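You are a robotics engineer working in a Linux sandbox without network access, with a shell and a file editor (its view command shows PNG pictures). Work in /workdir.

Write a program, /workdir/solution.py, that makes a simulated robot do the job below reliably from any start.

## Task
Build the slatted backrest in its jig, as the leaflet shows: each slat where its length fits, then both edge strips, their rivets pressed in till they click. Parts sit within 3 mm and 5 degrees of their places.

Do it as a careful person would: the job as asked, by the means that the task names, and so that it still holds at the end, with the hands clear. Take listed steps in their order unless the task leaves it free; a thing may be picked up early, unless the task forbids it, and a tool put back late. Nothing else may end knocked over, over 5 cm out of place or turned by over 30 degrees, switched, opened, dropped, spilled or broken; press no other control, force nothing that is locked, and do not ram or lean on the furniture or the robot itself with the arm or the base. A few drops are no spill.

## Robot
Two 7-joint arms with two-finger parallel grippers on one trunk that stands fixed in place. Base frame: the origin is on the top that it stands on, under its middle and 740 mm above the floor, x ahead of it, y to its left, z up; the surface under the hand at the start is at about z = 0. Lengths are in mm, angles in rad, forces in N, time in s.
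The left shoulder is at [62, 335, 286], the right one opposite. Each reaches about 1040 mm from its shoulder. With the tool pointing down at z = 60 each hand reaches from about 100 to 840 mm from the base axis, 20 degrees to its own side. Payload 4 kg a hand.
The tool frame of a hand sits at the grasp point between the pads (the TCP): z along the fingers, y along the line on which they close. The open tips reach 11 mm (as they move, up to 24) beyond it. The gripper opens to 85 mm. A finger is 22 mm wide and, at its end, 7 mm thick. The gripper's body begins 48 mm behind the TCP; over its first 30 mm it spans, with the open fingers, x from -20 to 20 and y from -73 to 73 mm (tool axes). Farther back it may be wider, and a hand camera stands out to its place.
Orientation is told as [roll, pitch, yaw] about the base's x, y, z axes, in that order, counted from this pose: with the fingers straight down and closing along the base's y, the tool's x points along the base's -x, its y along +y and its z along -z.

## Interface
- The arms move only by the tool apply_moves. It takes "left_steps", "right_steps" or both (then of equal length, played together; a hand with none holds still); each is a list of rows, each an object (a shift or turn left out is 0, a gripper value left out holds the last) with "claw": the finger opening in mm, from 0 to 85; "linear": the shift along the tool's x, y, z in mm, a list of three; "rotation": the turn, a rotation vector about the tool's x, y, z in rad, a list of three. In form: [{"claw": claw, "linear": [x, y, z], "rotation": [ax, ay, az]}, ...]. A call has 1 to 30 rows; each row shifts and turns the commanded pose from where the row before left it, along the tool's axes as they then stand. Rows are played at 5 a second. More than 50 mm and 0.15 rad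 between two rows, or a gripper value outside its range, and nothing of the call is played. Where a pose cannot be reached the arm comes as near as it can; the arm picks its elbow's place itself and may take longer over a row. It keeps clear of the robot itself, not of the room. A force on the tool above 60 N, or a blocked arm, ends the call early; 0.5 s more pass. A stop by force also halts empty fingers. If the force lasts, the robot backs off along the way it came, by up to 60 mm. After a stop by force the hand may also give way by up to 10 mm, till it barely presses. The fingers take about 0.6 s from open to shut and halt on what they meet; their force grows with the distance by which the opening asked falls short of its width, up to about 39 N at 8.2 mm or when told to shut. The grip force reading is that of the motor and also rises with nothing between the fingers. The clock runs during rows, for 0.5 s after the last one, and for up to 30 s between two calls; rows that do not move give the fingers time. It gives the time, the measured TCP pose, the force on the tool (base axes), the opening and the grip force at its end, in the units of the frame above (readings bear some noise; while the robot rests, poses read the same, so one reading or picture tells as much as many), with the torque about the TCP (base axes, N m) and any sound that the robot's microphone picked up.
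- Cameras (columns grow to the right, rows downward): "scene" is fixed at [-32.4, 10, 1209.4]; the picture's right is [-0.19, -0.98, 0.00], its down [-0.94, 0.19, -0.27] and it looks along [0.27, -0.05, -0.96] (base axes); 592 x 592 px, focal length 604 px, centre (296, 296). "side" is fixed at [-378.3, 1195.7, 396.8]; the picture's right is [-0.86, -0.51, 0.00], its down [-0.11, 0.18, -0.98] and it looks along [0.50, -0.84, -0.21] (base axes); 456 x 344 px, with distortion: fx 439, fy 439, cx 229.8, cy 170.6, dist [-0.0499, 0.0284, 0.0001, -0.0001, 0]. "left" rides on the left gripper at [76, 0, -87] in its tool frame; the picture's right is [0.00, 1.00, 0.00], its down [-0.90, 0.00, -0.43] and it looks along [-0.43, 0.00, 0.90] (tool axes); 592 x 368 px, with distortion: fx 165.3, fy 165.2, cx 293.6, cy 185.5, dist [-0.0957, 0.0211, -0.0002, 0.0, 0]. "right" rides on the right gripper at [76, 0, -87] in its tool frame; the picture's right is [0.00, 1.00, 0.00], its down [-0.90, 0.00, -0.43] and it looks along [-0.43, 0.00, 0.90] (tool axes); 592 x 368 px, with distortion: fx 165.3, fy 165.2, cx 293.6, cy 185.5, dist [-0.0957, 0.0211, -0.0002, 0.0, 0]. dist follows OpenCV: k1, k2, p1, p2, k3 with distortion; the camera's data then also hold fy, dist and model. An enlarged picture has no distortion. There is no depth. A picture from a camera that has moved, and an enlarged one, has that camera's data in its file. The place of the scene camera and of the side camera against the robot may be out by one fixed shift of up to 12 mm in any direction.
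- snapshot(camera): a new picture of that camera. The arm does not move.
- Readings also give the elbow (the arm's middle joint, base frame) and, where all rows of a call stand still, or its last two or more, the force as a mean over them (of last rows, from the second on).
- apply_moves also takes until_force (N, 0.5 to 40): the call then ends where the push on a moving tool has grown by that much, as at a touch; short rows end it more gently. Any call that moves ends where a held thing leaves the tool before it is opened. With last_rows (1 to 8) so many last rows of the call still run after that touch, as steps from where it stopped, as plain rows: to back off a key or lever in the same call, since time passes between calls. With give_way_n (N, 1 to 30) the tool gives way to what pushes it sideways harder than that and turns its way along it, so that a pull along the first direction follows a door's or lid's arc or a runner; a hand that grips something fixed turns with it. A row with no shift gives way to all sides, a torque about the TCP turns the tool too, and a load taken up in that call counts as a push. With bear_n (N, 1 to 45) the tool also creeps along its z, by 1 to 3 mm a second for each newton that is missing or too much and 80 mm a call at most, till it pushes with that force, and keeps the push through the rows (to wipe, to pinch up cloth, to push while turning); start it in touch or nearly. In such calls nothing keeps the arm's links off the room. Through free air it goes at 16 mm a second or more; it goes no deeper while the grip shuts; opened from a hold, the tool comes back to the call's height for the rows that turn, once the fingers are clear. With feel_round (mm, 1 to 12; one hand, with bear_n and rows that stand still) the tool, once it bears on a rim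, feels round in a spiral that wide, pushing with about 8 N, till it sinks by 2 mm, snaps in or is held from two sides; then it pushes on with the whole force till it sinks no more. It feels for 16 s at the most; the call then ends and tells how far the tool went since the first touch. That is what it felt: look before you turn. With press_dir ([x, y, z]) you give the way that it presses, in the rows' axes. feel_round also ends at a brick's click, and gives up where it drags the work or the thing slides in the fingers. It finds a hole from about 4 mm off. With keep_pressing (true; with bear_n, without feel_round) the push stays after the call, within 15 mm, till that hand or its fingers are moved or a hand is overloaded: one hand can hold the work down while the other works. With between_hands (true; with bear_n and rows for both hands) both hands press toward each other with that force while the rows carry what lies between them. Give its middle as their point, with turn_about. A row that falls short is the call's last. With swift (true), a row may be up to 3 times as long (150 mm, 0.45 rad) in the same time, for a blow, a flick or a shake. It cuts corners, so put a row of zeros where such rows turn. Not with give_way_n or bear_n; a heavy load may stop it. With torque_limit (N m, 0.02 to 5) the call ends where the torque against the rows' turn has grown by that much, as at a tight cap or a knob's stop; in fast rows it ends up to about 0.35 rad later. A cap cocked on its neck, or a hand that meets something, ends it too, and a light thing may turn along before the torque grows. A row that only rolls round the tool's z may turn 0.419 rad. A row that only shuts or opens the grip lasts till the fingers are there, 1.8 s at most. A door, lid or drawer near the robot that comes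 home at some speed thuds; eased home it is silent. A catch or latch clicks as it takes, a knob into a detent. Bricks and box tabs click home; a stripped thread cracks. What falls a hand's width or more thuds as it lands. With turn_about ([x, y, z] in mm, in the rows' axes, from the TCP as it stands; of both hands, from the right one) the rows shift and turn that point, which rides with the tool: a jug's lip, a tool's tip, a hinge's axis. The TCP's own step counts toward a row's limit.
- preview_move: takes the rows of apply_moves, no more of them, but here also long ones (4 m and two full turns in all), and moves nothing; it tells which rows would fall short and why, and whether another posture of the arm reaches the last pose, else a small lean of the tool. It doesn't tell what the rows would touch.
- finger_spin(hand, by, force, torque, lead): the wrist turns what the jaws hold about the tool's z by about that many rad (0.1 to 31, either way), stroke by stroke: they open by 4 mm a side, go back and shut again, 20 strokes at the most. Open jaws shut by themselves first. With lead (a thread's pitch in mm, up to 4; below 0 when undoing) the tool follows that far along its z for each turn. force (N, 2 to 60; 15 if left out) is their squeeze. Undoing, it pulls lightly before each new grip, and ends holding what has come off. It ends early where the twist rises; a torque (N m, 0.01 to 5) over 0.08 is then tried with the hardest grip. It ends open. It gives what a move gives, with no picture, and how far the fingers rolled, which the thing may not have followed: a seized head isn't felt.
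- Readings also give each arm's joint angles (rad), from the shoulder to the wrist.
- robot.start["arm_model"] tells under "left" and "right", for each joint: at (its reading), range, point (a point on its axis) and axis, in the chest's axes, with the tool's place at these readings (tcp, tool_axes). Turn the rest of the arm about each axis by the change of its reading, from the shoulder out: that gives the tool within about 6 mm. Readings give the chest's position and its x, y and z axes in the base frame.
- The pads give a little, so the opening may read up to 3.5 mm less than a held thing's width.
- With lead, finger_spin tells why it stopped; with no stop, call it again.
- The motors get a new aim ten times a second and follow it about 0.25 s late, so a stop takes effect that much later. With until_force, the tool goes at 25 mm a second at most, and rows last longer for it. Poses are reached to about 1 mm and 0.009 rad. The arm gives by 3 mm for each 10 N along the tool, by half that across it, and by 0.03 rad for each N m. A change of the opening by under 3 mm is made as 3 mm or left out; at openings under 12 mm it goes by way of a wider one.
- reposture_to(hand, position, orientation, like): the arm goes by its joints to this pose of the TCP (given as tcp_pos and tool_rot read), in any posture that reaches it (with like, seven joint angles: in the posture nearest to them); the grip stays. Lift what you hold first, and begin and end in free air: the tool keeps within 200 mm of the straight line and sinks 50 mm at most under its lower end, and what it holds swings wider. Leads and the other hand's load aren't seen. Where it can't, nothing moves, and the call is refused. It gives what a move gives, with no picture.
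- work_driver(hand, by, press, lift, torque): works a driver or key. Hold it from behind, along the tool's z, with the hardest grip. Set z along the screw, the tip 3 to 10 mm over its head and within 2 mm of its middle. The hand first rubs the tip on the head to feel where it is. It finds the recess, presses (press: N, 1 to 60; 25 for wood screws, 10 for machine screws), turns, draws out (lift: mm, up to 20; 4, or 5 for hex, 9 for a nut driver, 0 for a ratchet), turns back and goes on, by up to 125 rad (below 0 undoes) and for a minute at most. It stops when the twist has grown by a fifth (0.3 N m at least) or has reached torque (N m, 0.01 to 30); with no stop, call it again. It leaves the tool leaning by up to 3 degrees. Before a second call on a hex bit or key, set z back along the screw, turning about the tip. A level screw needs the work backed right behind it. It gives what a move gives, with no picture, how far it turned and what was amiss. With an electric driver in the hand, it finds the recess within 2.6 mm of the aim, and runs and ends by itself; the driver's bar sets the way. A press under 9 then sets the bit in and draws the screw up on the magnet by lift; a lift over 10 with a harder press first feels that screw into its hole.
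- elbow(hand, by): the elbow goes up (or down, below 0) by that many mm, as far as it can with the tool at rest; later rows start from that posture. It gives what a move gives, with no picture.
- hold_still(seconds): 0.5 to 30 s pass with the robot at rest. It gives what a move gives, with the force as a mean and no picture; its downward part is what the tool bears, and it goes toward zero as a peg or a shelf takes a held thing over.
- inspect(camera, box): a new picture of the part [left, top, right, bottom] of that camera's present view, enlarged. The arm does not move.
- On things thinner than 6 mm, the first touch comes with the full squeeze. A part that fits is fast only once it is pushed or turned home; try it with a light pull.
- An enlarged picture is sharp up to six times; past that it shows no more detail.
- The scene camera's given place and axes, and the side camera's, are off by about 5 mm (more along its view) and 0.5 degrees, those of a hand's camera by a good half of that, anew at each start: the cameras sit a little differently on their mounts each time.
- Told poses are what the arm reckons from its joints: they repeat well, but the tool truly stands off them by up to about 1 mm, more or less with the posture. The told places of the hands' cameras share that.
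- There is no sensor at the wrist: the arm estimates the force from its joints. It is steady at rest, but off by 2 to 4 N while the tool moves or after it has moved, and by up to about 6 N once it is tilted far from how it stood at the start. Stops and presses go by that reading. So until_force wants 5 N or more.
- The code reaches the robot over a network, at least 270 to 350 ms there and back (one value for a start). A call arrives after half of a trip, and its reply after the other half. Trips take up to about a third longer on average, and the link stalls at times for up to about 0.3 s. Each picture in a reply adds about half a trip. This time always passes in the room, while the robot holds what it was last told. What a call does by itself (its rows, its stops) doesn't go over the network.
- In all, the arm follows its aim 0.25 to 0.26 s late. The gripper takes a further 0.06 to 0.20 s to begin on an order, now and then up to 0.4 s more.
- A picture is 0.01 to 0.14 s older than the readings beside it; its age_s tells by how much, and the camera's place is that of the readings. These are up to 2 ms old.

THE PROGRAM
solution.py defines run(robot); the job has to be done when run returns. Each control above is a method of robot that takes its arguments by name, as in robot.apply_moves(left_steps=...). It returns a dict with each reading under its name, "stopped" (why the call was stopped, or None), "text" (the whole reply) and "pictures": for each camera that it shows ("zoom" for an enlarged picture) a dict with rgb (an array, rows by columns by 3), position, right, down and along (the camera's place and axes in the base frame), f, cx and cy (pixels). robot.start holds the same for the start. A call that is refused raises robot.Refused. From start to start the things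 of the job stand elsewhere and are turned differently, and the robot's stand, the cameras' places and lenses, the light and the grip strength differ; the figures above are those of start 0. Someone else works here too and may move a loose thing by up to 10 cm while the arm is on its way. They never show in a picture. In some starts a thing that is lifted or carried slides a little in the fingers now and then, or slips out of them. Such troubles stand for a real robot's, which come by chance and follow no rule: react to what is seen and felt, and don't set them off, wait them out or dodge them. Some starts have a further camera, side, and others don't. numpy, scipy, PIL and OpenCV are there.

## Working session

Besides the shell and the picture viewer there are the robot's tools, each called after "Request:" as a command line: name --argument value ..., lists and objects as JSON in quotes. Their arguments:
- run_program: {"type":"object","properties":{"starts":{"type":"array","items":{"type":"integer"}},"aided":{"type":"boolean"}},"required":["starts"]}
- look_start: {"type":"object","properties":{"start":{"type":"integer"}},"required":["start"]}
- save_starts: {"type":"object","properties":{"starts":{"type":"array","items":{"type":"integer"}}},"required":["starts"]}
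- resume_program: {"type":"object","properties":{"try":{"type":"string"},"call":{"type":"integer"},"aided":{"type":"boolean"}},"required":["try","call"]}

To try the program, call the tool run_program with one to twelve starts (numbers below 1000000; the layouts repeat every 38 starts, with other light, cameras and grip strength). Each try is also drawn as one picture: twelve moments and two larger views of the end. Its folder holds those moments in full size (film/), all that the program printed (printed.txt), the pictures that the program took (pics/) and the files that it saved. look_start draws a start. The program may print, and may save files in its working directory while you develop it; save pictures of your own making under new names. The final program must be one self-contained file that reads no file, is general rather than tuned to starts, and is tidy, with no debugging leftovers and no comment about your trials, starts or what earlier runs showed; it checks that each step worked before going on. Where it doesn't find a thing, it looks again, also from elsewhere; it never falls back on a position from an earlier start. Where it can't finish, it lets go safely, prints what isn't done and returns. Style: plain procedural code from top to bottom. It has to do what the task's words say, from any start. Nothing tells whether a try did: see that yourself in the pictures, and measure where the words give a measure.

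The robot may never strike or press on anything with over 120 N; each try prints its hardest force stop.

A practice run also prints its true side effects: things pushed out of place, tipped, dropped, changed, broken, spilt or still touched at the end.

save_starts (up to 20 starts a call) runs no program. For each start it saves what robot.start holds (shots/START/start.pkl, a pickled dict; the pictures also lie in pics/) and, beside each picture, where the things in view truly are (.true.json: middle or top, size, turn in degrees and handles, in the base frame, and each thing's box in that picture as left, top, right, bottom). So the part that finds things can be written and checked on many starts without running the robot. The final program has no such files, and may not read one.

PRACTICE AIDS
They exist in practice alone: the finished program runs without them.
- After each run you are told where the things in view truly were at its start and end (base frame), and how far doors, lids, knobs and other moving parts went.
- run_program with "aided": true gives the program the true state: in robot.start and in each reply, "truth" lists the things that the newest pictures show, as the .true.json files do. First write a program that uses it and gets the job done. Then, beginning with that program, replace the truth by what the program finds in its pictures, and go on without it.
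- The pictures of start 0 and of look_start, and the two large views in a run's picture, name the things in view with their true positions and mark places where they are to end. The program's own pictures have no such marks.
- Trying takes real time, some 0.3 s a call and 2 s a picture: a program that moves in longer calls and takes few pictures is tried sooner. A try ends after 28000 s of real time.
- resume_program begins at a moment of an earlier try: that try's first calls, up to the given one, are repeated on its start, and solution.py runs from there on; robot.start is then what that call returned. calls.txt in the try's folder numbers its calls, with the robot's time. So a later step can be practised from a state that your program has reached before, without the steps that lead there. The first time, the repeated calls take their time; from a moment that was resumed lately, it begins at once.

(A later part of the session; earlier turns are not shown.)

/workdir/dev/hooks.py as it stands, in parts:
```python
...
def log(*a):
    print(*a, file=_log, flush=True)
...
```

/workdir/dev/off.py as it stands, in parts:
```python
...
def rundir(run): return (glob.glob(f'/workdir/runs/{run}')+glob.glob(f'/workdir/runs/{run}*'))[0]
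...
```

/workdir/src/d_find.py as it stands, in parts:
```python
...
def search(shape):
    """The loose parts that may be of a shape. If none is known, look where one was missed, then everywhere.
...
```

View /workdir/view/a.png

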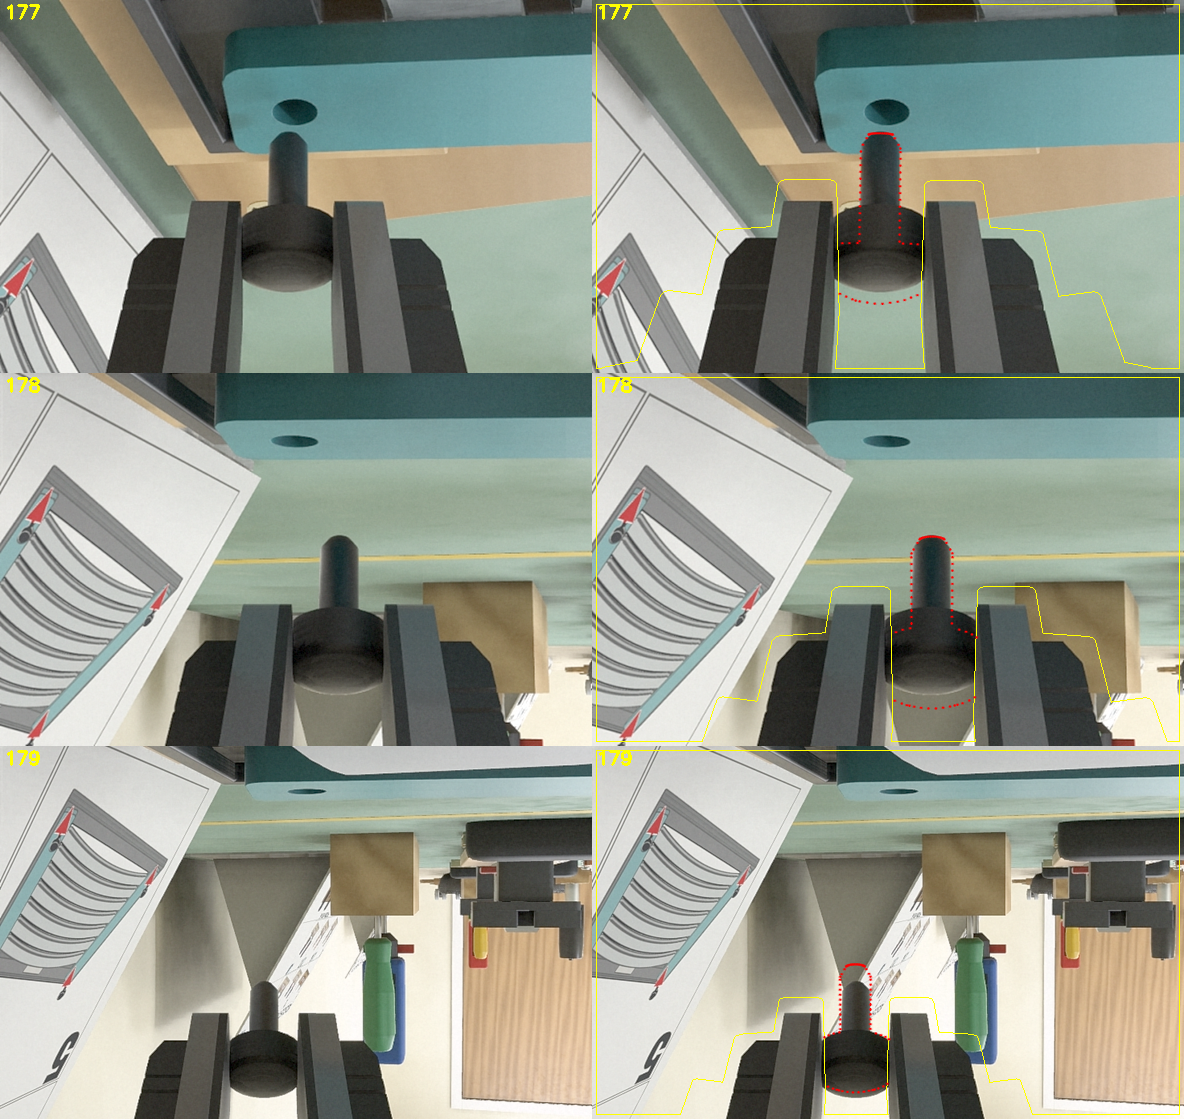

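```bash
cd /workdir; cat runs/0[3-5]*/log.txt | grep -o "stopped[^:]*: [^;(']*" | sed 's/in row [0-9]* //; s/[0-9]* N/X N/; s/(left hand)\|(right hand)//' | sort | uniq -c | sort -rn
cat > /tmp/t8.py <<'EOF'
exec(open('dev/off.py').read())
import os
rows=[]
for run in sorted(os.listdir('runs')):
    if run[:3] not in ('046','047','050','054'): continue
    txt=open(rundir(run)+'/log.txt').read()
    for m in re.finditer(r'((?:    fit rivet pics \[(\d+)\].*\n)+)(    fit strip pics \[\2\]|!! insert|!! sight)?',txt):
        if not m[3]: continue
        n=int(m[2]); lines=[l for l in m[1].splitlines() if f'[{n}]' in l]
        sh=[float(re.search(r'(\d\.\d\d)/',l)[1]) for l in lines]
        best=lines[int(np.argmax(sh))]; pitch=float(re.search(r'\] \[(.*?)\]',best)[1].split()[4])
        rows.append((run,n,len(sh),max(sh),pitch))
pickle.dump(rows,open('/tmp/rows.pkl','wb'))
s=np.array([r[3] for r in rows]); print(len(s),np.histogram(s,[0,.5,.6,.7,.75,.8,.85,.9,.95,1.01])[0])
print('tilt',np.histogram([90-r[4] for r in rows],[0,2,4,6,8,12,16,24,90])[0])
for r in rows:
    if r[3]<0.8 or r[4]<80: print(r)
EOF
python /tmp/t8.py; sed -n '453,470p' runs/054_start158/log.txt | cut -c1-170
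```

```text
   1523 stopped : the force on the tool changed by as much as was asked
    103 stopped : the arm was blocked 
     77 stopped : the held thing left the tool
      6 stopped : the force on the tool passed its limit at X N 
579 [  0   1   4   2   3   3  15  36 515]
tilt [534  26   6   0   3   2   3   5]
('047_start122', 141, 5, 0.57, 62.76)
('047_start122', 142, 5, 1.0, 62.57)
('050_start163', 158, 5, 0.6, 65.44)
('050_start163', 159, 5, 0.68, 76.32)
('054_start158', 138, 2, 0.79, 71.92)
('054_start158', 177, 5, 0.67, 64.14)
('054_start158', 178, 5, 0.74, 64.05)
('054_start158', 179, 1, 0.79, 78.18)
('054_start164', 138, 2, 0.76, 68.05)
('054_start164', 139, 3, 0.89, 71.53)
('054_start179', 145, 5, 0.74, 86.45)
('054_start187', 168, 5, 0.61, 77.19)
== rivet 1 pic 135 call 436 t 760.6
 look left pic 135 [304.1  212.4  109.7   22.78   0.   179.89] [-0.46  0.27  0.02  2.35 -0.02  0.52 -0.82] cpu 0.2 t 764.0
 look left pic 136 [ 299.    156.2   109.7    -0.21    0.   -179.89] [-0.61  0.31 -0.02  2.27  0.01  0.56 -0.64] cpu 0.2 t 766.3
examined rivet [374.75 235.57   8.3   90.09  17.12  -1.31] 0.99/1.00 cpu 0.9
    fit rivet pics [137] [374.93 234.47   8.93  90.07  17.33  -1.32] moved [-1.24 -0.19  0.28 -0.02  0.21 -0.  ] 0.99/1.00
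took rivet right cost 1.2/1.6 [374.76 223.72  26.63  90.09 -32.88 180.  ] open 26 width 14.4 39.6 t 789.7
  plan right [array([336., -13., 130.,  49.,   0., 180.]), array([ 473., -136.,   77.,  -92.,   40.,  180.])] 0.3
    fit rivet pics [138] [ 473.26 -122.76   58.89  -92.42   88.33   -2.09] moved [ 1.19  0.58  0.18  0.03 -1.66 -0.  ] 0.63/1.00
    fit rivet pics [138] [ 473.2  -124.65   59.31  -91.43   71.92   -1.14] moved [ 1.25  0.54  1.81  0.06 -3.75 -0.  ] 0.79/1.00
    fit strip pics [138] [ 361.79 -140.2    24.25    9.62   -0.06   -0.01] moved [-0.12  0.35  0.    0.15 -0.06 -0.01] 0.76/1.00
    fit rivet pics [139] [ 465.27 -118.73   66.3    85.37   84.99  175.46] moved [ 0.44 -0.14 -2.    0.2   5.49  0.01] 0.86/1.00
    fit strip pics [139] [ 361.73 -140.01   24.25    9.52   -0.07    0.  ] moved [-0.14  0.55  0.    0.05 -0.07  0.  ] 1.00/1.00
   reply 813.0 ["stopped in row 8 (right hand): the force on the tool changed by as much as was asked; the commanded pose now lies on the row's line, as far along as the 
   touch True [ 464.9 -138.5   67.3] [-2.7  1.8  0.5]
    fit rivet pics [140] [ 465.66 -120.25   51.49   90.99   85.43 -178.77] moved [ 0.81 -0.06 -0.76 -0.08  4.31 -0.  ] 0.84/1.00
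    fit strip pics [140] [ 361.4  -138.07   24.25    9.32    0.09   -0.  ] moved [-0.15  2.51 -0.   -0.15  0.09 -0.  ] 0.60/0.81
   reply 820.0 ["stopped in row 12 (right hand): the force on the tool changed by as much as was asked; the commanded pose now lies on the row's line, as far along as the
   touch True [ 471.6 -142.3   60. ] [-1.6  0.8  1.9]
```

```bash
cd /workdir; wc -l src/*; cat src/a_base.py
```

```text
   270 src/a_base.py
   351 src/b_motion.py
   250 src/c_vision.py
   585 src/d_find.py
   277 src/e_grips.py
   185 src/f_seats.py
   178 src/z_run.py
  2096 total
"""Build the slatted backrest: seven slats, two edge strips and four push rivets.

The hand cameras find and measure everything by fitting the outlines of the known parts to the
pictures. Lengths are in mm and angles in rad; a pose is a 4 x 4 matrix in the base frame.
"""
import contextlib
import functools
import heapq
import itertools
from types import SimpleNamespace

import cv2
import numpy as np
from numpy.linalg import inv, norm
from scipy import ndimage
from scipy.spatial.transform import Rotation

HANDS = ("right", "left")
UP = np.array([0.0, 0.0, 1.0])

# The parts. The frame's x points to its TOP end, and its z counts from the face under the strips.
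SLAT_LENGTHS = 229.25 + 9.55 * np.arange(7)
SLAT_WIDTH, SLAT_PAD, SLAT_THICK, SLAT_HEIGHT, SLAT_TAPER = 20.0, 19.0, 7.5, 27.0, 1.4
STRIP_LENGTH, STRIP_WIDTH, STRIP_THICK, STRIP_HOLE = 246.2, 24.0, 8.0, 112.6
HEAD_RADIUS, HEAD_THICK, DOME, SHANK_RADIUS, SHANK = 7.45, 6.0, 2.4, 2.9, 16.0
RIVET_SLANT = 0.3  # Of a rivet that rests on its tip and the edge of its head.
FRAME_END, FRAME_SIDE, FRAME_TAPER, FRAME_HEIGHT, FRAME_RIM = 130.1, 142.15, 0.17, 24.2, 3.35
POCKET_PITCH, POCKET_DEPTH, POCKET_PLAY = 28.0, 7.5, 0.55
HOLES = np.array([[111, -106.1, 0], [-111, -143.9, 0], [111, 106.1, 0], [-111, 143.9, 0]])
FEELING_PLACES = [(1.6, 0), (-1.6, 0), (0.8, 1.4), (-0.8, 1.4), (-0.8, -1.4), (0.8, -1.4), (2.4, -1.4), (3.2, 0),
                  (2.4, 1.4), (-2.4, 1.4), (-3.2, 0), (-2.4, -1.4), (0, 0)]  # Where a rivet seeks its hole.

# The arms. SIGNS turns joint readings into turns about z, y, z, y, z, y, z from the shoulder out.
SHOULDER = {"right": np.array([60.0, -330.0, 285.7]), "left": np.array([60.0, 330.0, 285.7])}
SIGNS = {"right": np.array([1, 1, -1, 1, -1, 1, -1]), "left": np.array([-1, 1, 1, 1, 1, 1, 1])}
UPPER_ARM, FOREARM, WRIST, LINK_RADIUS, ARM_GAP = 420.8, 314.4, 309.4, 62, 165
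JOINT_LOW = np.array([-2.2, -2.0, -2.9, 0.45, -1.6, 0.15, -2.85])
JOINT_HIGH = np.array([2.2, 2.0, 2.9, 2.49, 1.6, 1.9, 2.85])
CAMERA_AT = np.array([76.0, 0.0, -87.0])
FLIP = np.diag([-1.0, 1.0, -1.0, 1.0])  # The tool's axes at told angles of zero.

# The height map. The work stays LOW. What is not seen to be table counts as TALL, and what lies beyond as a WALL.
MAP_ORIGIN, MAP_SIZE = np.array([-300, -1200]), (1300, 2300)
TABLE, LOW, TALL, WALL = -1.0, 80.0, 280.0, 3000.0
POSTS = [((0, 0), 58), ((60, -330), 50), ((60, 330), 50)]  # The robot's trunk and the feet of its arms.

# All that is known during a run; run() fills it.
job = SimpleNamespace()


class Setback(Exception):
    """A step did not work; the part in question is to be looked for and tried again."""


# ---------------------------------------------------------------------------------------- poses

def pose(at=(0, 0, 0), heading=0.0, pitch=0.0, roll=0.0):
    result = np.eye(4)
    result[:3, :3] = Rotation.from_euler("ZYX", [heading, pitch, roll]).as_matrix()
    result[:3, 3] = at
    return result


def tool_pose(at, heading, lean=0.0):
    """Fingers down with the camera on the side of heading; a positive lean raises the camera."""
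    return pose(at, heading, -lean, np.pi)


def nudge(change):
    """The pose made of a shift and a rotation vector."""
    result = np.eye(4)
    result[:3, :3] = cv2.Rodrigues(np.array(change[3:6], float))[0]
    result[:3, 3] = change[:3]
    return result


def moved(base, shift):
    result = base.copy()
    result[:3, 3] += shift
    return result


def apply(base, points):
    return np.asarray(points, float) @ base[:3, :3].T + base[:3, 3]


def heading_of(vector):
    return np.arctan2(vector[1], vector[0])


def towards(heading):
    return np.array([np.cos(heading), np.sin(heading), 0.0])


def wrap(angle):
    return (angle + np.pi) % (2 * np.pi) - np.pi


def unit(vectors):
    return vectors / np.maximum(norm(vectors, axis=-1, keepdims=True), 1e-9)


# --------------------------------------------------------------------------------------- shapes
# A shape has convex pieces (its volume) and edge samples. A sample holds a point, the edge's
# direction and the normals of the two faces that meet there. It is seen where just one of the
# faces looks at the camera; the lip of a dark hollow is seen wherever its first face does.

def edge(start, end, first, second, step, lip=False):
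    start, end = np.asarray(start, float), np.asarray(end, float)
    count = max(1, round(norm(end - start) / step))
    points = start + (np.arange(count)[:, None] + 0.5) / count * (end - start)
    return np.c_[points, np.tile(np.r_[unit(end - start), first, second, lip], (count, 1))]


def ring(radius, count):
    angles = np.arange(count) * 2 * np.pi / count
    return radius * np.c_[np.cos(angles), np.sin(angles), np.zeros(count)]


def hole_lip(centre, radius, face):
    points = centre + ring(radius, 20)
    return [edge(a, b, face, unit(centre - (a + b) / 2), 9, True)
            for a, b in zip(points, np.roll(points, -1, 0))]


def prism_edges(outline, depth, step):
    """Edges of an outline, listed anticlockwise about depth, that is swept along depth."""
    axis = unit(depth)
    ends = np.roll(outline, -1, 0)
    sides = unit(np.cross(ends - outline, axis))
    edges = []
    for a, b, side, before in zip(outline, ends, sides, np.roll(sides, 1, 0)):
        edges += [edge(a, b, -axis, side, step), edge(a + depth, b + depth, axis, side, step),
                  edge(a, a + depth, side, before, step / 2)]
    return edges


def box(xs, ys, zs):
    return np.array(list(itertools.product(xs, ys, zs)), float)


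def make_shape(colour, pieces, edges, **sizes):
    return SimpleNamespace(colour=colour, pieces=pieces, points=np.vstack(pieces), edges=np.vstack(edges), **sizes)


def bar_skin(length, width, thick, top, count=233):
    """Points spread evenly over the four long faces of a bar, with their normals. top(x) is its upper face."""
    x = ((np.arange(count) + 0.5) / count - 0.5) * length
    corners = np.cumsum([0, width, thick, width, thick])
    round_it = np.arange(count) * 0.618034 % 1 * corners[-1]
    y = np.interp(round_it, corners, np.array([-1, 1, 1, -1, -1]) * width / 2)
    z = np.interp(round_it, corners, [0, 0, -thick, -thick, 0]) + top(x)
    return np.c_[x, y, z, np.array([UP, [0, 1, 0], -UP, [0, -1, 0]])[np.digitize(round_it, corners) - 1]]


def slat_top(length, x):
    """Height of a slat's upper face above its feet."""
    rise = np.maximum(1 - (x / (length / 2 - SLAT_PAD)) ** 2, 0)
    return SLAT_THICK + (SLAT_HEIGHT - SLAT_THICK) * rise


def slat_shape(length):
    """A slat along x, arch up, with its origin between its feet."""
    xs = np.r_[-length / 2, np.linspace(-1, 1, 13) * (length / 2 - SLAT_PAD), length / 2]
    top = np.c_[xs, np.full(len(xs), -SLAT_WIDTH / 2), slat_top(length, xs)]
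    bottom = top - SLAT_THICK * UP
    bottom[[0, -1], 0] += SLAT_TAPER, -SLAT_TAPER
    across = np.array([0, SLAT_WIDTH, 0])
    corners = np.stack([top, bottom, top + across, bottom + across], 1)
    sections = [np.linspace(first, second, 4) for first, second in zip(corners, corners[1:])]
    pieces = [np.vstack(section[k:k + 2]) for section in sections for k in range(3)]
    edges = prism_edges(np.vstack([top, bottom[::-1]]), across, 3)
    skin = bar_skin(length, SLAT_WIDTH, SLAT_THICK, functools.partial(slat_top, length))
    return make_shape("slat", pieces, edges, skin=skin, length=length, width=SLAT_WIDTH, height=SLAT_HEIGHT)


def strip_shape():
    """A strip along x with its origin in the middle of its lower face."""
    corner = ring(5.0, 12)
    outline = np.array([corner[(3 * i + k) % 12] + [sx * (STRIP_LENGTH / 2 - 5), sy * (STRIP_WIDTH / 2 - 5), 0]
                        for i, (sx, sy) in enumerate(((1, 1), (-1, 1), (-1, -1), (1, -1))) for k in range(4)])
    edges = prism_edges(outline, STRIP_THICK * UP, 3)
    for x in (-STRIP_HOLE, STRIP_HOLE):
        edges += hole_lip(np.array([x, 0, STRIP_THICK]), 3.45, UP)
    xs = np.linspace(-0.5, 0.5, 34) * STRIP_LENGTH
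    pieces = [box(pair, (-STRIP_WIDTH / 2, STRIP_WIDTH / 2), (0, STRIP_THICK)) for pair in zip(xs, xs[1:])]
    skin = bar_skin(STRIP_LENGTH, STRIP_WIDTH, STRIP_THICK, lambda x: STRIP_THICK)
    return make_shape("strip", pieces, edges, skin=skin, length=STRIP_LENGTH, width=STRIP_WIDTH, height=STRIP_THICK)


def rivet_shape():
    """A rivet with its origin in the middle of its head and its shank along x."""
    under, tip = HEAD_THICK / 2, HEAD_THICK / 2 + SHANK
    head = [(-under - DOME, 0.01), (-under - 0.8 * DOME, 3.3), (-under - 0.35 * DOME, 6), (-under, HEAD_RADIUS),
            (under, HEAD_RADIUS)]
    shank = [(under, SHANK_RADIUS), (tip - 2, SHANK_RADIUS), (tip, 1.8), (tip, 0.01)]
    circle = np.roll(ring(1.0, 36), 1, 1)
    grid = np.array([radius * circle + [x, 0, 0] for x, radius in head + shank])
    ahead = np.roll(grid, -1, 1)
    faces = unit(np.cross((ahead - grid)[1:] + (ahead - grid)[:-1], grid[1:] - grid[:-1]))
    edges = []
    for i, k in itertools.product(range(len(faces)), range(36)):
        edges.append(edge(grid[i, k], grid[i + 1, k], faces[i, k], faces[i, k - 1], 1.0))
        if i not in (0, len(head)):
            edges.append(edge(grid[i, k], ahead[i, k], faces[i, k], faces[i - 1, k], 1.0))
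    pieces = [grid[:len(head), ::3].reshape(-1, 3), grid[len(head):, ::6].reshape(-1, 3)]
    return make_shape("dark", pieces, edges, length=tip + under + DOME, width=2 * HEAD_RADIUS)


def frame_outline(inset, z):
    end, side = FRAME_END - inset, FRAME_SIDE - inset
    return np.array([[sx * end, sy * (side - FRAME_TAPER * sx * end), z]
                     for sx, sy in ((1, 1), (-1, 1), (-1, -1), (1, -1))])


def frame_shape():
    """The frame's rim, holes and pockets; the pieces also cover the jig and the rivet holder."""
    outer, rim, face, inner = (frame_outline(*a) for a in ((0, FRAME_RIM), (3, FRAME_RIM), (0, 0), (26, 0)))
    pieces, edges, rails = [], [], []
    for i in range(4):
        side = unit(np.cross(outer[i] - outer[i - 1], UP))
        edges.append(edge(outer[i - 1], outer[i], UP, side, 2))
        edges += hole_lip(HOLES[i], 3.33, UP)
        pieces += [np.vstack([a[[i - 1, i]], b[[i - 1, i]]]) for a, b in ((outer, rim), (face, inner))]
        rails.append(np.vstack([outline[[i - 1, i]] * [1, 1, 0] + z * UP for outline in (outer, frame_outline(34, 0))
                                for z in (FRAME_RIM, 9 - FRAME_HEIGHT)]))
        pieces.append(box(outer[i, 0] + np.sign(outer[i, 0]) * np.array([-43, 13]),
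                          outer[i, 1] + np.sign(outer[i, 1]) * np.array([-43, 13 + 6 * (outer[i, 0] > 0)]), [-5]))
    for slot, sy in itertools.product(range(7), (1, -1)):
        x, y = POCKET_PITCH * (3 - slot), sy * (SLAT_LENGTHS[slot] / 2 + POCKET_PLAY)
        half = SLAT_WIDTH / 2 + POCKET_PLAY
        edges.append(edge([x - 8, y, 0], [x + 8, y, 0], UP, [0, -sy, 0], 3, True))
        edges += [edge([x + sx * half, y - 2 * sy, 0], [x + sx * half, y - 13 * sy, 0], UP, [-sx, 0, 0], 3, True)
                  for sx in (1, -1)]
    pieces += [box((-148.5, 148.5), (-184, 184), [9 - FRAME_HEIGHT]),
               box((-125, 65), (-238, -212), [12 - FRAME_HEIGHT])]
    return make_shape("grey", pieces, edges, rails=rails)


def tip_reach(opening):
    """How far the finger tips stand beyond the TCP."""
    return float(np.interp(opening, [0, 20, 40, 60, 85], [24.4, 24.3, 22.6, 19.2, 11.2]))


def gripper_pieces(opening):
    """Pads, fingers, linkages and palm in the tool frame."""
    y, z = opening / 2, tip_reach(opening)
    sections = [(11, [(y, z), (y + 6.5, z), (y + 6.5, z - 38), (y, z - 38)]),
                (8, [(y + 6, z - 7), (y + 14, z - 8), (y + 14, z - 45), (y + 6, z - 45)]),
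                (19.5, [(y, z - 39), (y + 15, z - 36), (24, -88), (6, -88)]),
                (13, [(y + 8, z - 36), (y + 27, z - 42), (y / 4 + 64, z / 2 - 80), (58, -92), (15, -92)])]
    pieces = [np.array([[sx * half, sy * b, c] for sx in (1, -1) for b, c in section])
              for half, section in sections for sy in (1, -1)]
    return pieces + [np.vstack([box((-19, 19), (-15, 15), [-53.5]), box((-30, 30), (-42, 42), [-90])])]


def pad_shape(opening):
    """The camera's side of the two light pads in the tool frame."""
    y, z = opening / 2, tip_reach(opening) - 3.3
    edges = []
    for sy in (1, -1):
        outside = sy * (y + 6.5)
        edges += [edge([11, outside, z - 2], [11, outside, z - 32], [1, 0, 0], [0, sy, 0], 1, True),
                  edge([11, sy * (y + 2), z - 33.95], [11, sy * (y + 6), z - 33.95], [1, 0, 0], -UP, 0.3, True),
                  edge([11, sy * (y + 2), z], [11, sy * (y + 6), z], [1, 0, 0], UP, 0.3)]
    return make_shape("dark", gripper_pieces(opening), edges)


SLATS = [slat_shape(length) for length in SLAT_LENGTHS]
STRIP, RIVET, FRAME = strip_shape(), rivet_shape(), frame_shape()
```

```bash
cd /workdir; cat src/b_motion.py
```

```text
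# ------------------------------------------------------------------------------ the arms' geometry

def posture(hand, tool):
    """Joint turns that reach a tool pose with the elbow straight up and the wrist bent downward, or None."""
    wrist = tool[:3, 3] - WRIST * tool[:3, 2] - SHOULDER[hand]
    cosine = (wrist @ wrist - UPPER_ARM ** 2 - FOREARM ** 2) / (2 * UPPER_ARM * FOREARM)
    if abs(cosine) >= 1:
        return None
    bend, azimuth = np.arccos(cosine), heading_of(wrist)
    lift = np.arctan2(norm(wrist[:2]), wrist[2]) - np.arctan2(FOREARM * np.sin(bend), UPPER_ARM + FOREARM * cosine)
    turn = pose(heading=azimuth, pitch=lift + bend)[:3, :3].T @ tool[:3, :3] * [-1, -1, 1]
    twist, flex = heading_of(turn[:, 2]), np.arccos(np.clip(turn[2, 2], -1, 1))
    spin = np.arctan2(turn[2, 1], -turn[2, 0])
    joints = np.array([azimuth, lift, 0, bend, twist, flex, spin])
    return joints if (JOINT_LOW < joints).all() and (joints < JOINT_HIGH).all() else None


def strain(joints):
    """How awkward a posture is: a straight or fully bent wrist, a folded or stretched elbow."""
    return (4 * max(0, 0.35 - joints[5]) + 3 * max(0, joints[5] - 1.6) + 3 * max(0, joints[3] - 2.35)
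            + 3 * max(0, 0.9 - joints[3]) + 2 * max(0, abs(joints[6]) - 2.5))


def arm_places(hand, joints):
    """For rows of joint turns: points along the arm's links, the TCPs and the tool's axes."""
    upper = Rotation.from_euler("ZY", joints[:, :2])
    fore = upper * Rotation.from_euler("ZY", joints[:, 2:4])
    last = fore * Rotation.from_euler("ZYZ", joints[:, 4:])
    elbow = SHOULDER[hand] + upper.apply(UPPER_ARM * UP)
    wrist = elbow + fore.apply(FOREARM * UP)
    tcp = wrist + last.apply(WRIST * UP)
    links = np.concatenate([np.linspace(a, b, 6, axis=1) for a, b in (
        (SHOULDER[hand], elbow), (elbow, wrist), (wrist, wrist + 0.45 * (tcp - wrist)))], 1)
    return links, tcp, last.as_matrix() * [-1, -1, 1]


def point_cloud(pieces, step):
    return np.vstack([np.linspace(a, b, int(norm(b - a) / step) + 2)
                      for piece in pieces for a, b in itertools.combinations(piece, 2)])


@functools.lru_cache(maxsize=None)
def hand_cloud(opening, step):
    """Points on the hand in the tool frame; step is their spacing on the fingers."""
    gripper = gripper_pieces(opening)
    body = [box((63, 98), (-18, 18), (-115, -80)), box((-55, -29), (-20, 20), (-122, -84)),
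            box((0, 82), (-46, 46), (-168, -138))]
    rings = [ring(radius, 24) + z * UP for radius, z in ((39, -90), (39, -115), (47, -140), (47, -180))]
    return np.vstack([point_cloud(gripper[:4], step), point_cloud(gripper[4:] + body, 4 * step), *rings])


# ---------------------------------------------------------------------------------- the height map

def cells(points):
    places = np.round(points[..., :2] - MAP_ORIGIN).astype(int)
    return np.clip(places[..., 1], 0, MAP_SIZE[1] - 1), np.clip(places[..., 0], 0, MAP_SIZE[0] - 1)


def part_heights(margin, skip=None):
    """The height of the jig and the parts on each square millimetre, all widened by margin."""
    bodies = [(thing.shape, thing.pose) for thing in job.loose + job.placed if thing is not skip]
    if job.frame is not None:
        bodies.append((FRAME, job.frame))
    heights = np.full(MAP_SIZE[::-1], TABLE, np.float32)
    for piece in sorted((apply(where, piece) for shape, where in bodies for piece in shape.pieces),
                        key=lambda piece: piece[:, 2].max()):
        fill(heights, piece[:, :2] - MAP_ORIGIN, float(piece[:, 2].max()))
    return cv2.dilate(heights, disc(margin))


def height_map(margin, skip=None):
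    return np.maximum(part_heights(margin, skip), job.room)


def headroom(points, heights):
    """How far the lowest of the points stays above the map."""
    return (points[..., 2] - heights[cells(points)]).min()


def link_room(hand, links):
    """For each posture, by how much the arm's links keep off tall things and off the other arm's shoulder."""
    links = links[:, 3:]
    above = links[..., 2] - LINK_RADIUS - job.room_for_links[cells(links)]
    aside = norm((links - SHOULDER[other_hand(hand)])[..., :2], axis=2) - ARM_GAP
    return np.minimum(above, aside).min(1)


def links_clear(hand, links):
    """Whether the links keep off tall things and off the other arm, or at least get no nearer than at first."""
    other = other_hand(hand)
    theirs, tcp, _ = arm_places(other, job.arm[other].joints[None])
    gaps = norm(links[:, :, None] - np.vstack([theirs[0], tcp]), axis=3).min((1, 2)) - ARM_GAP
    return all(room.min() > min(0, room[0] - 3) for room in (gaps, link_room(hand, links)))


def other_hand(hand):
    return HANDS[1 - HANDS.index(hand)]


def moving_cloud(opening, load=None):
    cloud = hand_cloud(round(opening), 8)
    return cloud if load is None else np.vstack([cloud, apply(load.pose, load.shape.points)])


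def travel_map():
    """Heights to stay above in free moves; low things that went unseen are cleared as well."""
    return np.maximum(height_map(8), 30) + 6


def hover_over(hand, tool, cloud, heights):
    """The lowest pose straight above a tool pose from which the arm can travel, or None."""
    rise = max(0.0, 3 - headroom(apply(tool, cloud), heights))
    hover = moved(tool, rise * UP)
    postures = [posture(hand, tool), posture(hand, hover)]
    if rise > 110 or any(joints is None for joints in postures):
        return None
    return hover if link_room(hand, arm_places(hand, np.array(postures))[0]).min() > 25 else None


# ------------------------------------------------------------------------------------------ motion

def note(reply):
    """Keep a reply's readings."""
    for hand in HANDS:
        if hand + "_tcp_pos" in reply:
            arm = job.arm[hand]
            arm.tool = pose(reply[hand + "_tcp_pos"], *reply[hand + "_tool_rot"][::-1]) @ FLIP
            arm.joints = SIGNS[hand] * reply[hand + "_joint angles"]
            arm.opening, arm.squeeze = reply[hand + "_gripper_width"], reply[hand + "_grasp_force"]
            arm.force = np.array(reply[hand + "_contact_force"])
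    job.clicks += any(line.startswith("heard") and ("snap" in line or "click" in line)
                      for line in reply["text"].splitlines())
    return reply


def check_load(hand, reply):
    """Raise a setback if the part in the hand has slipped out or turned over."""
    arm, load = job.arm[hand], job.arm[hand].load
    if load is None:
        return
    if "left the tool" in (reply["stopped"] or "") or (arm.opening < 2.5 and load.shape is not RIVET):
        job.missed_at, job.attempt, arm.load = (arm.tool @ load.pose)[:3, 3], None, None
        raise Setback("the part slipped out of the fingers")
    if arm.opening < min(0.6 * load.width, load.width - 3):
        load.width = arm.opening
        if load.shape is RIVET:  # It may be gone, or it may have slid up behind the pads.
            job.missed_at = (arm.tool @ load.pose)[:3, 3]
            load.pose = inv(tool_pose(tip_reach(0) * UP, 0)) @ pose(HEAD_RADIUS * UP, 0, RIVET_SLANT)
        raise Setback("the part turned in the fingers")


def slide(hand, target, step=15.0, rest=0, **options):
    """Move the tool straight to a pose. Gives the last reply; its "stopped" tells of a touch."""
    arm = job.arm[hand]
    start = arm.aim
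    change = inv(start) @ target
    turn = Rotation.from_matrix(change[:3, :3]).as_rotvec()
    count = int(max(1, np.ceil(norm(change[:3, 3]) / step), np.ceil(norm(turn) / 0.1)))
    rows = [{"linear": (change[:3, 3] @ nudge(np.r_[0, 0, 0, turn * i / count])[:3, :3] / count).tolist(),
             "rotation": (turn / count).tolist()} for i in range(count)] + [{}] * rest
    arm.aim = target
    for first in range(0, len(rows), 30):
        reply = note(job.robot.apply_moves(**{hand + "_steps": rows[first:first + 30]}, **options))
        if reply["stopped"]:
            line = target[:3, 3] - start[:3, 3]
            share = np.clip((arm.tool[:3, 3] - start[:3, 3]) @ line / max(line @ line, 1e-6), 0, 1)
            arm.aim = start @ nudge(share * np.r_[change[:3, 3], turn])
            break
    if norm(arm.aim[:3, 3] - arm.tool[:3, 3]) > 25:
        arm.aim = arm.tool
    check_load(hand, reply)
    return reply


def rise(hand, height, step=15.0):
    return slide(hand, moved(job.arm[hand].aim, height * UP), step)


def steer(hand, tool):
    """Move the tool a short way to a pose, and take up as much as can be of the arm's dead band."""
    arm = job.arm[hand]
    slide(hand, tool, 8)
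    for tolerance in (0.3, 0.35, 0.4, 0.5, 0.6):
        shift = apply(tool, 35 * UP) - apply(arm.tool, 35 * UP)
        turn = Rotation.from_matrix(arm.tool[:3, :3].T @ tool[:3, :3]).as_rotvec()
        turn[abs(turn) < 0.005] = 0
        if norm(shift[:2]) < tolerance and not turn.any():
            break
        slide(hand, moved(arm.aim, 0.6 * shift) @ nudge(np.r_[0, 0, 0, 0.5 * turn]))


def lower(hand, depth):
    """Go down by some way, but stop at whatever is met; tells whether there was something."""
    return bool(slide(hand, moved(job.arm[hand].aim, -depth * UP), 5, until_force=10)["stopped"])


def touch(hand, depth):
    """Go down slowly, by some way at the most; tells whether something was touched."""
    return bool(slide(hand, moved(job.arm[hand].aim, -depth * UP), 1.2, until_force=6)["stopped"])


def set_fingers(hand, opening):
    """Open or shut the empty fingers in free air."""
    lift_clear(hand)
    if abs(job.arm[hand].opening - opening) > 1:
        note(job.robot.apply_moves(**{hand + "_steps": [{"claw": float(opening)}]}))


def swing_is_clear(hand, first, second, cloud, heights, leeway):
    """Whether the even turn of all joints from one posture to another touches nothing.

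    A hand that starts just inside the margin round a tall thing may graze it with leeway more of its points.
    """
    joints = np.linspace(first, second, int(abs(second - first).sum() / 0.04) + 3)
    links, tcp, axes = arm_places(hand, joints)
    line = np.linspace(tcp[0], tcp[-1], len(tcp))
    if norm(tcp - line, axis=1).max() > 170 or tcp[:, 2].min() < line[:, 2].min() - 35:
        return False
    points = cloud @ axes.transpose(0, 2, 1) + tcp[:, None]
    under = heights[cells(points)]
    spare = (points[..., 2] - np.minimum(under, LOW)).min(1)
    grazing = ((under > LOW) & (points[..., 2] < under)).sum(1)
    return (spare.min() >= min(0, spare[0] - 1) and grazing.max() <= grazing[0] + leeway * (grazing[0] > 0)
            and links_clear(hand, links))


def waypoints(hand, start, goal):
    """Tool poses by way of which the arm may get from one pose to another."""
    ends = [job.arm[hand].joints, posture(hand, goal)]
    poses = [moved(end, height * UP) for end in (start, goal) for height in (10, 25, 45, 80, 150, 260)]
    azimuths = [ends[0][0], ends[1][0], (ends[0][0] + ends[1][0]) / 2, 0.0]
    spins = [ends[0][6], ends[1][6], -np.pi / 2, 0.0, np.pi / 2]
    for azimuth, spin, radius, z in itertools.product(azimuths, spins, (265, 340, 420), (90, 130, 220, 340)):
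        at = SHOULDER[hand] * [1, 1, 0] + radius * towards(azimuth) + z * UP
        poses.append(tool_pose(at, azimuth - spin))
    return poses


def plan(hand, goal, barred, leeway):
    """The tool poses of a free route to a goal, found by a best-first search, or None.

    barred lists pairs of postures between which the robot has refused to move; moves like those are avoided.
    """
    arm = job.arm[hand]
    cloud, heights = moving_cloud(arm.opening, arm.load), travel_map()
    stops = [(arm.tool, arm.joints), (goal, posture(hand, goal))]
    for tool in waypoints(hand, arm.tool, goal):
        joints = posture(hand, tool)
        if joints is not None and headroom(apply(tool, cloud), heights) > 0:
            stops.append((tool, joints))
    joints = np.array([stop[1] for stop in stops])
    costs = abs(joints[:, None] - joints).max(2) + 0.2 * abs(joints[:, None] - joints).sum(2) + 0.3
    if arm.load is not None:
        costs += np.array([max(0, stop[0][2, 3] - goal[2, 3]) / 80 for stop in stops])  # Parts are carried low.
    queue, reached = [(0.0, 0.0, [0])], set()
    for _ in range(6000):
        if not queue:
            break
        _, cost, route = heapq.heappop(queue)
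        here = route[-1]
        if here in reached:
            continue
        move = joints[route[-2:]]
        if here and (any(abs(move - refused).max() < 0.1 * np.ptp(refused, axis=0).max() for refused in barred)
                     or not swing_is_clear(hand, *move, cloud, heights, leeway)):
            continue
        if here == 1:
            return [stops[i] for i in route[1:]]
        reached.add(here)
        for step in set(range(len(stops))) - reached:
            total = cost + costs[here, step]
            heapq.heappush(queue, (total + (step != 1) * costs[step, 1], total, route + [step]))
    return None


def lift_clear(hand):
    """Raise the hand and its load above all that lies below them, or, right beside a tall thing, above the low ones."""
    arm = job.arm[hand]
    points, heights = apply(arm.aim, moving_cloud(arm.opening, arm.load)), travel_map()
    need = 3 - headroom(points, heights)
    if need > 120:
        need = 3 - headroom(points, np.minimum(heights, LOW))
    if need > 2:
        rise(hand, need)


def travel(hand, goal):
    """Take the hand to a pose in free air by a route that touches nothing."""
    arm = job.arm[hand]
    lift_clear(hand)
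    make_room(other_hand(hand), hand, goal)
    barred = []
    while len(barred) < 6:
        route = plan(hand, goal, barred, 25) or plan(hand, goal, barred, 250)
        if route is None:
            break
        for tool, joints in route:
            try:
                reply = note(job.robot.reposture_to(
                    hand=hand, position=tool[:3, 3].tolist(), like=(SIGNS[hand] * joints).tolist(),
                    orientation=Rotation.from_matrix((tool @ FLIP)[:3, :3]).as_euler("xyz").tolist()))
            except job.robot.Refused:
                barred.append(np.array([arm.joints, joints]))
                break
            arm.aim = arm.tool if reply["stopped"] else tool
            check_load(hand, reply)
            if reply["stopped"]:
                raise Setback("the arm was stopped on its way")
        else:
            return
    raise Setback("no free route")


def approach(hand, tool):
    """Take the hand, with whatever it holds, to right above a pose."""
    arm = job.arm[hand]
    hover = hover_over(hand, tool, moving_cloud(arm.opening, arm.load), travel_map())
    if hover is None:
        raise Setback("there is no room for the hand")
    travel(hand, hover)


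def parking_places(hand):
    """Free poses high up near an arm's foot, from straight ahead of it round to its own side."""
    cloud, heights = moving_cloud(job.arm[hand].opening), travel_map()
    tools = [tool_pose(SHOULDER[hand] * [1, 1, 0] + 265 * towards(azimuth) + 340 * UP, azimuth)
             for azimuth in np.radians(np.arange(0, 91, 15)) * np.sign(SHOULDER[hand][1])]
    return [tool for tool in tools if hover_over(hand, tool, cloud, heights) is not None]


def make_room(hand, worker, goal):
    """Swing an idle arm outward if it stands near the way of the other one."""
    way = np.linspace(job.arm[worker].joints, posture(worker, goal), 5)
    links, tcp, _ = arm_places(worker, way)
    busy = np.vstack([links.reshape(-1, 3), tcp])

    def distance(joints):
        links, tcp, _ = arm_places(hand, joints[None])
        return norm(np.vstack([links[0], tcp])[:, None] - busy, axis=2).min()

    if job.parking or distance(job.arm[hand].joints) > 330:
        return
    options = [(min(distance(posture(hand, tool)), 450) - 10 * abs(heading_of(tool[:3, 0])), tool)
               for tool in parking_places(hand)]
    gap, tool = max(options, key=lambda option: option[0], default=(0, None))
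    if gap > distance(job.arm[hand].joints) + 20:
        job.parking = True
        try:
            travel(hand, tool)
        finally:
            job.parking = False
```

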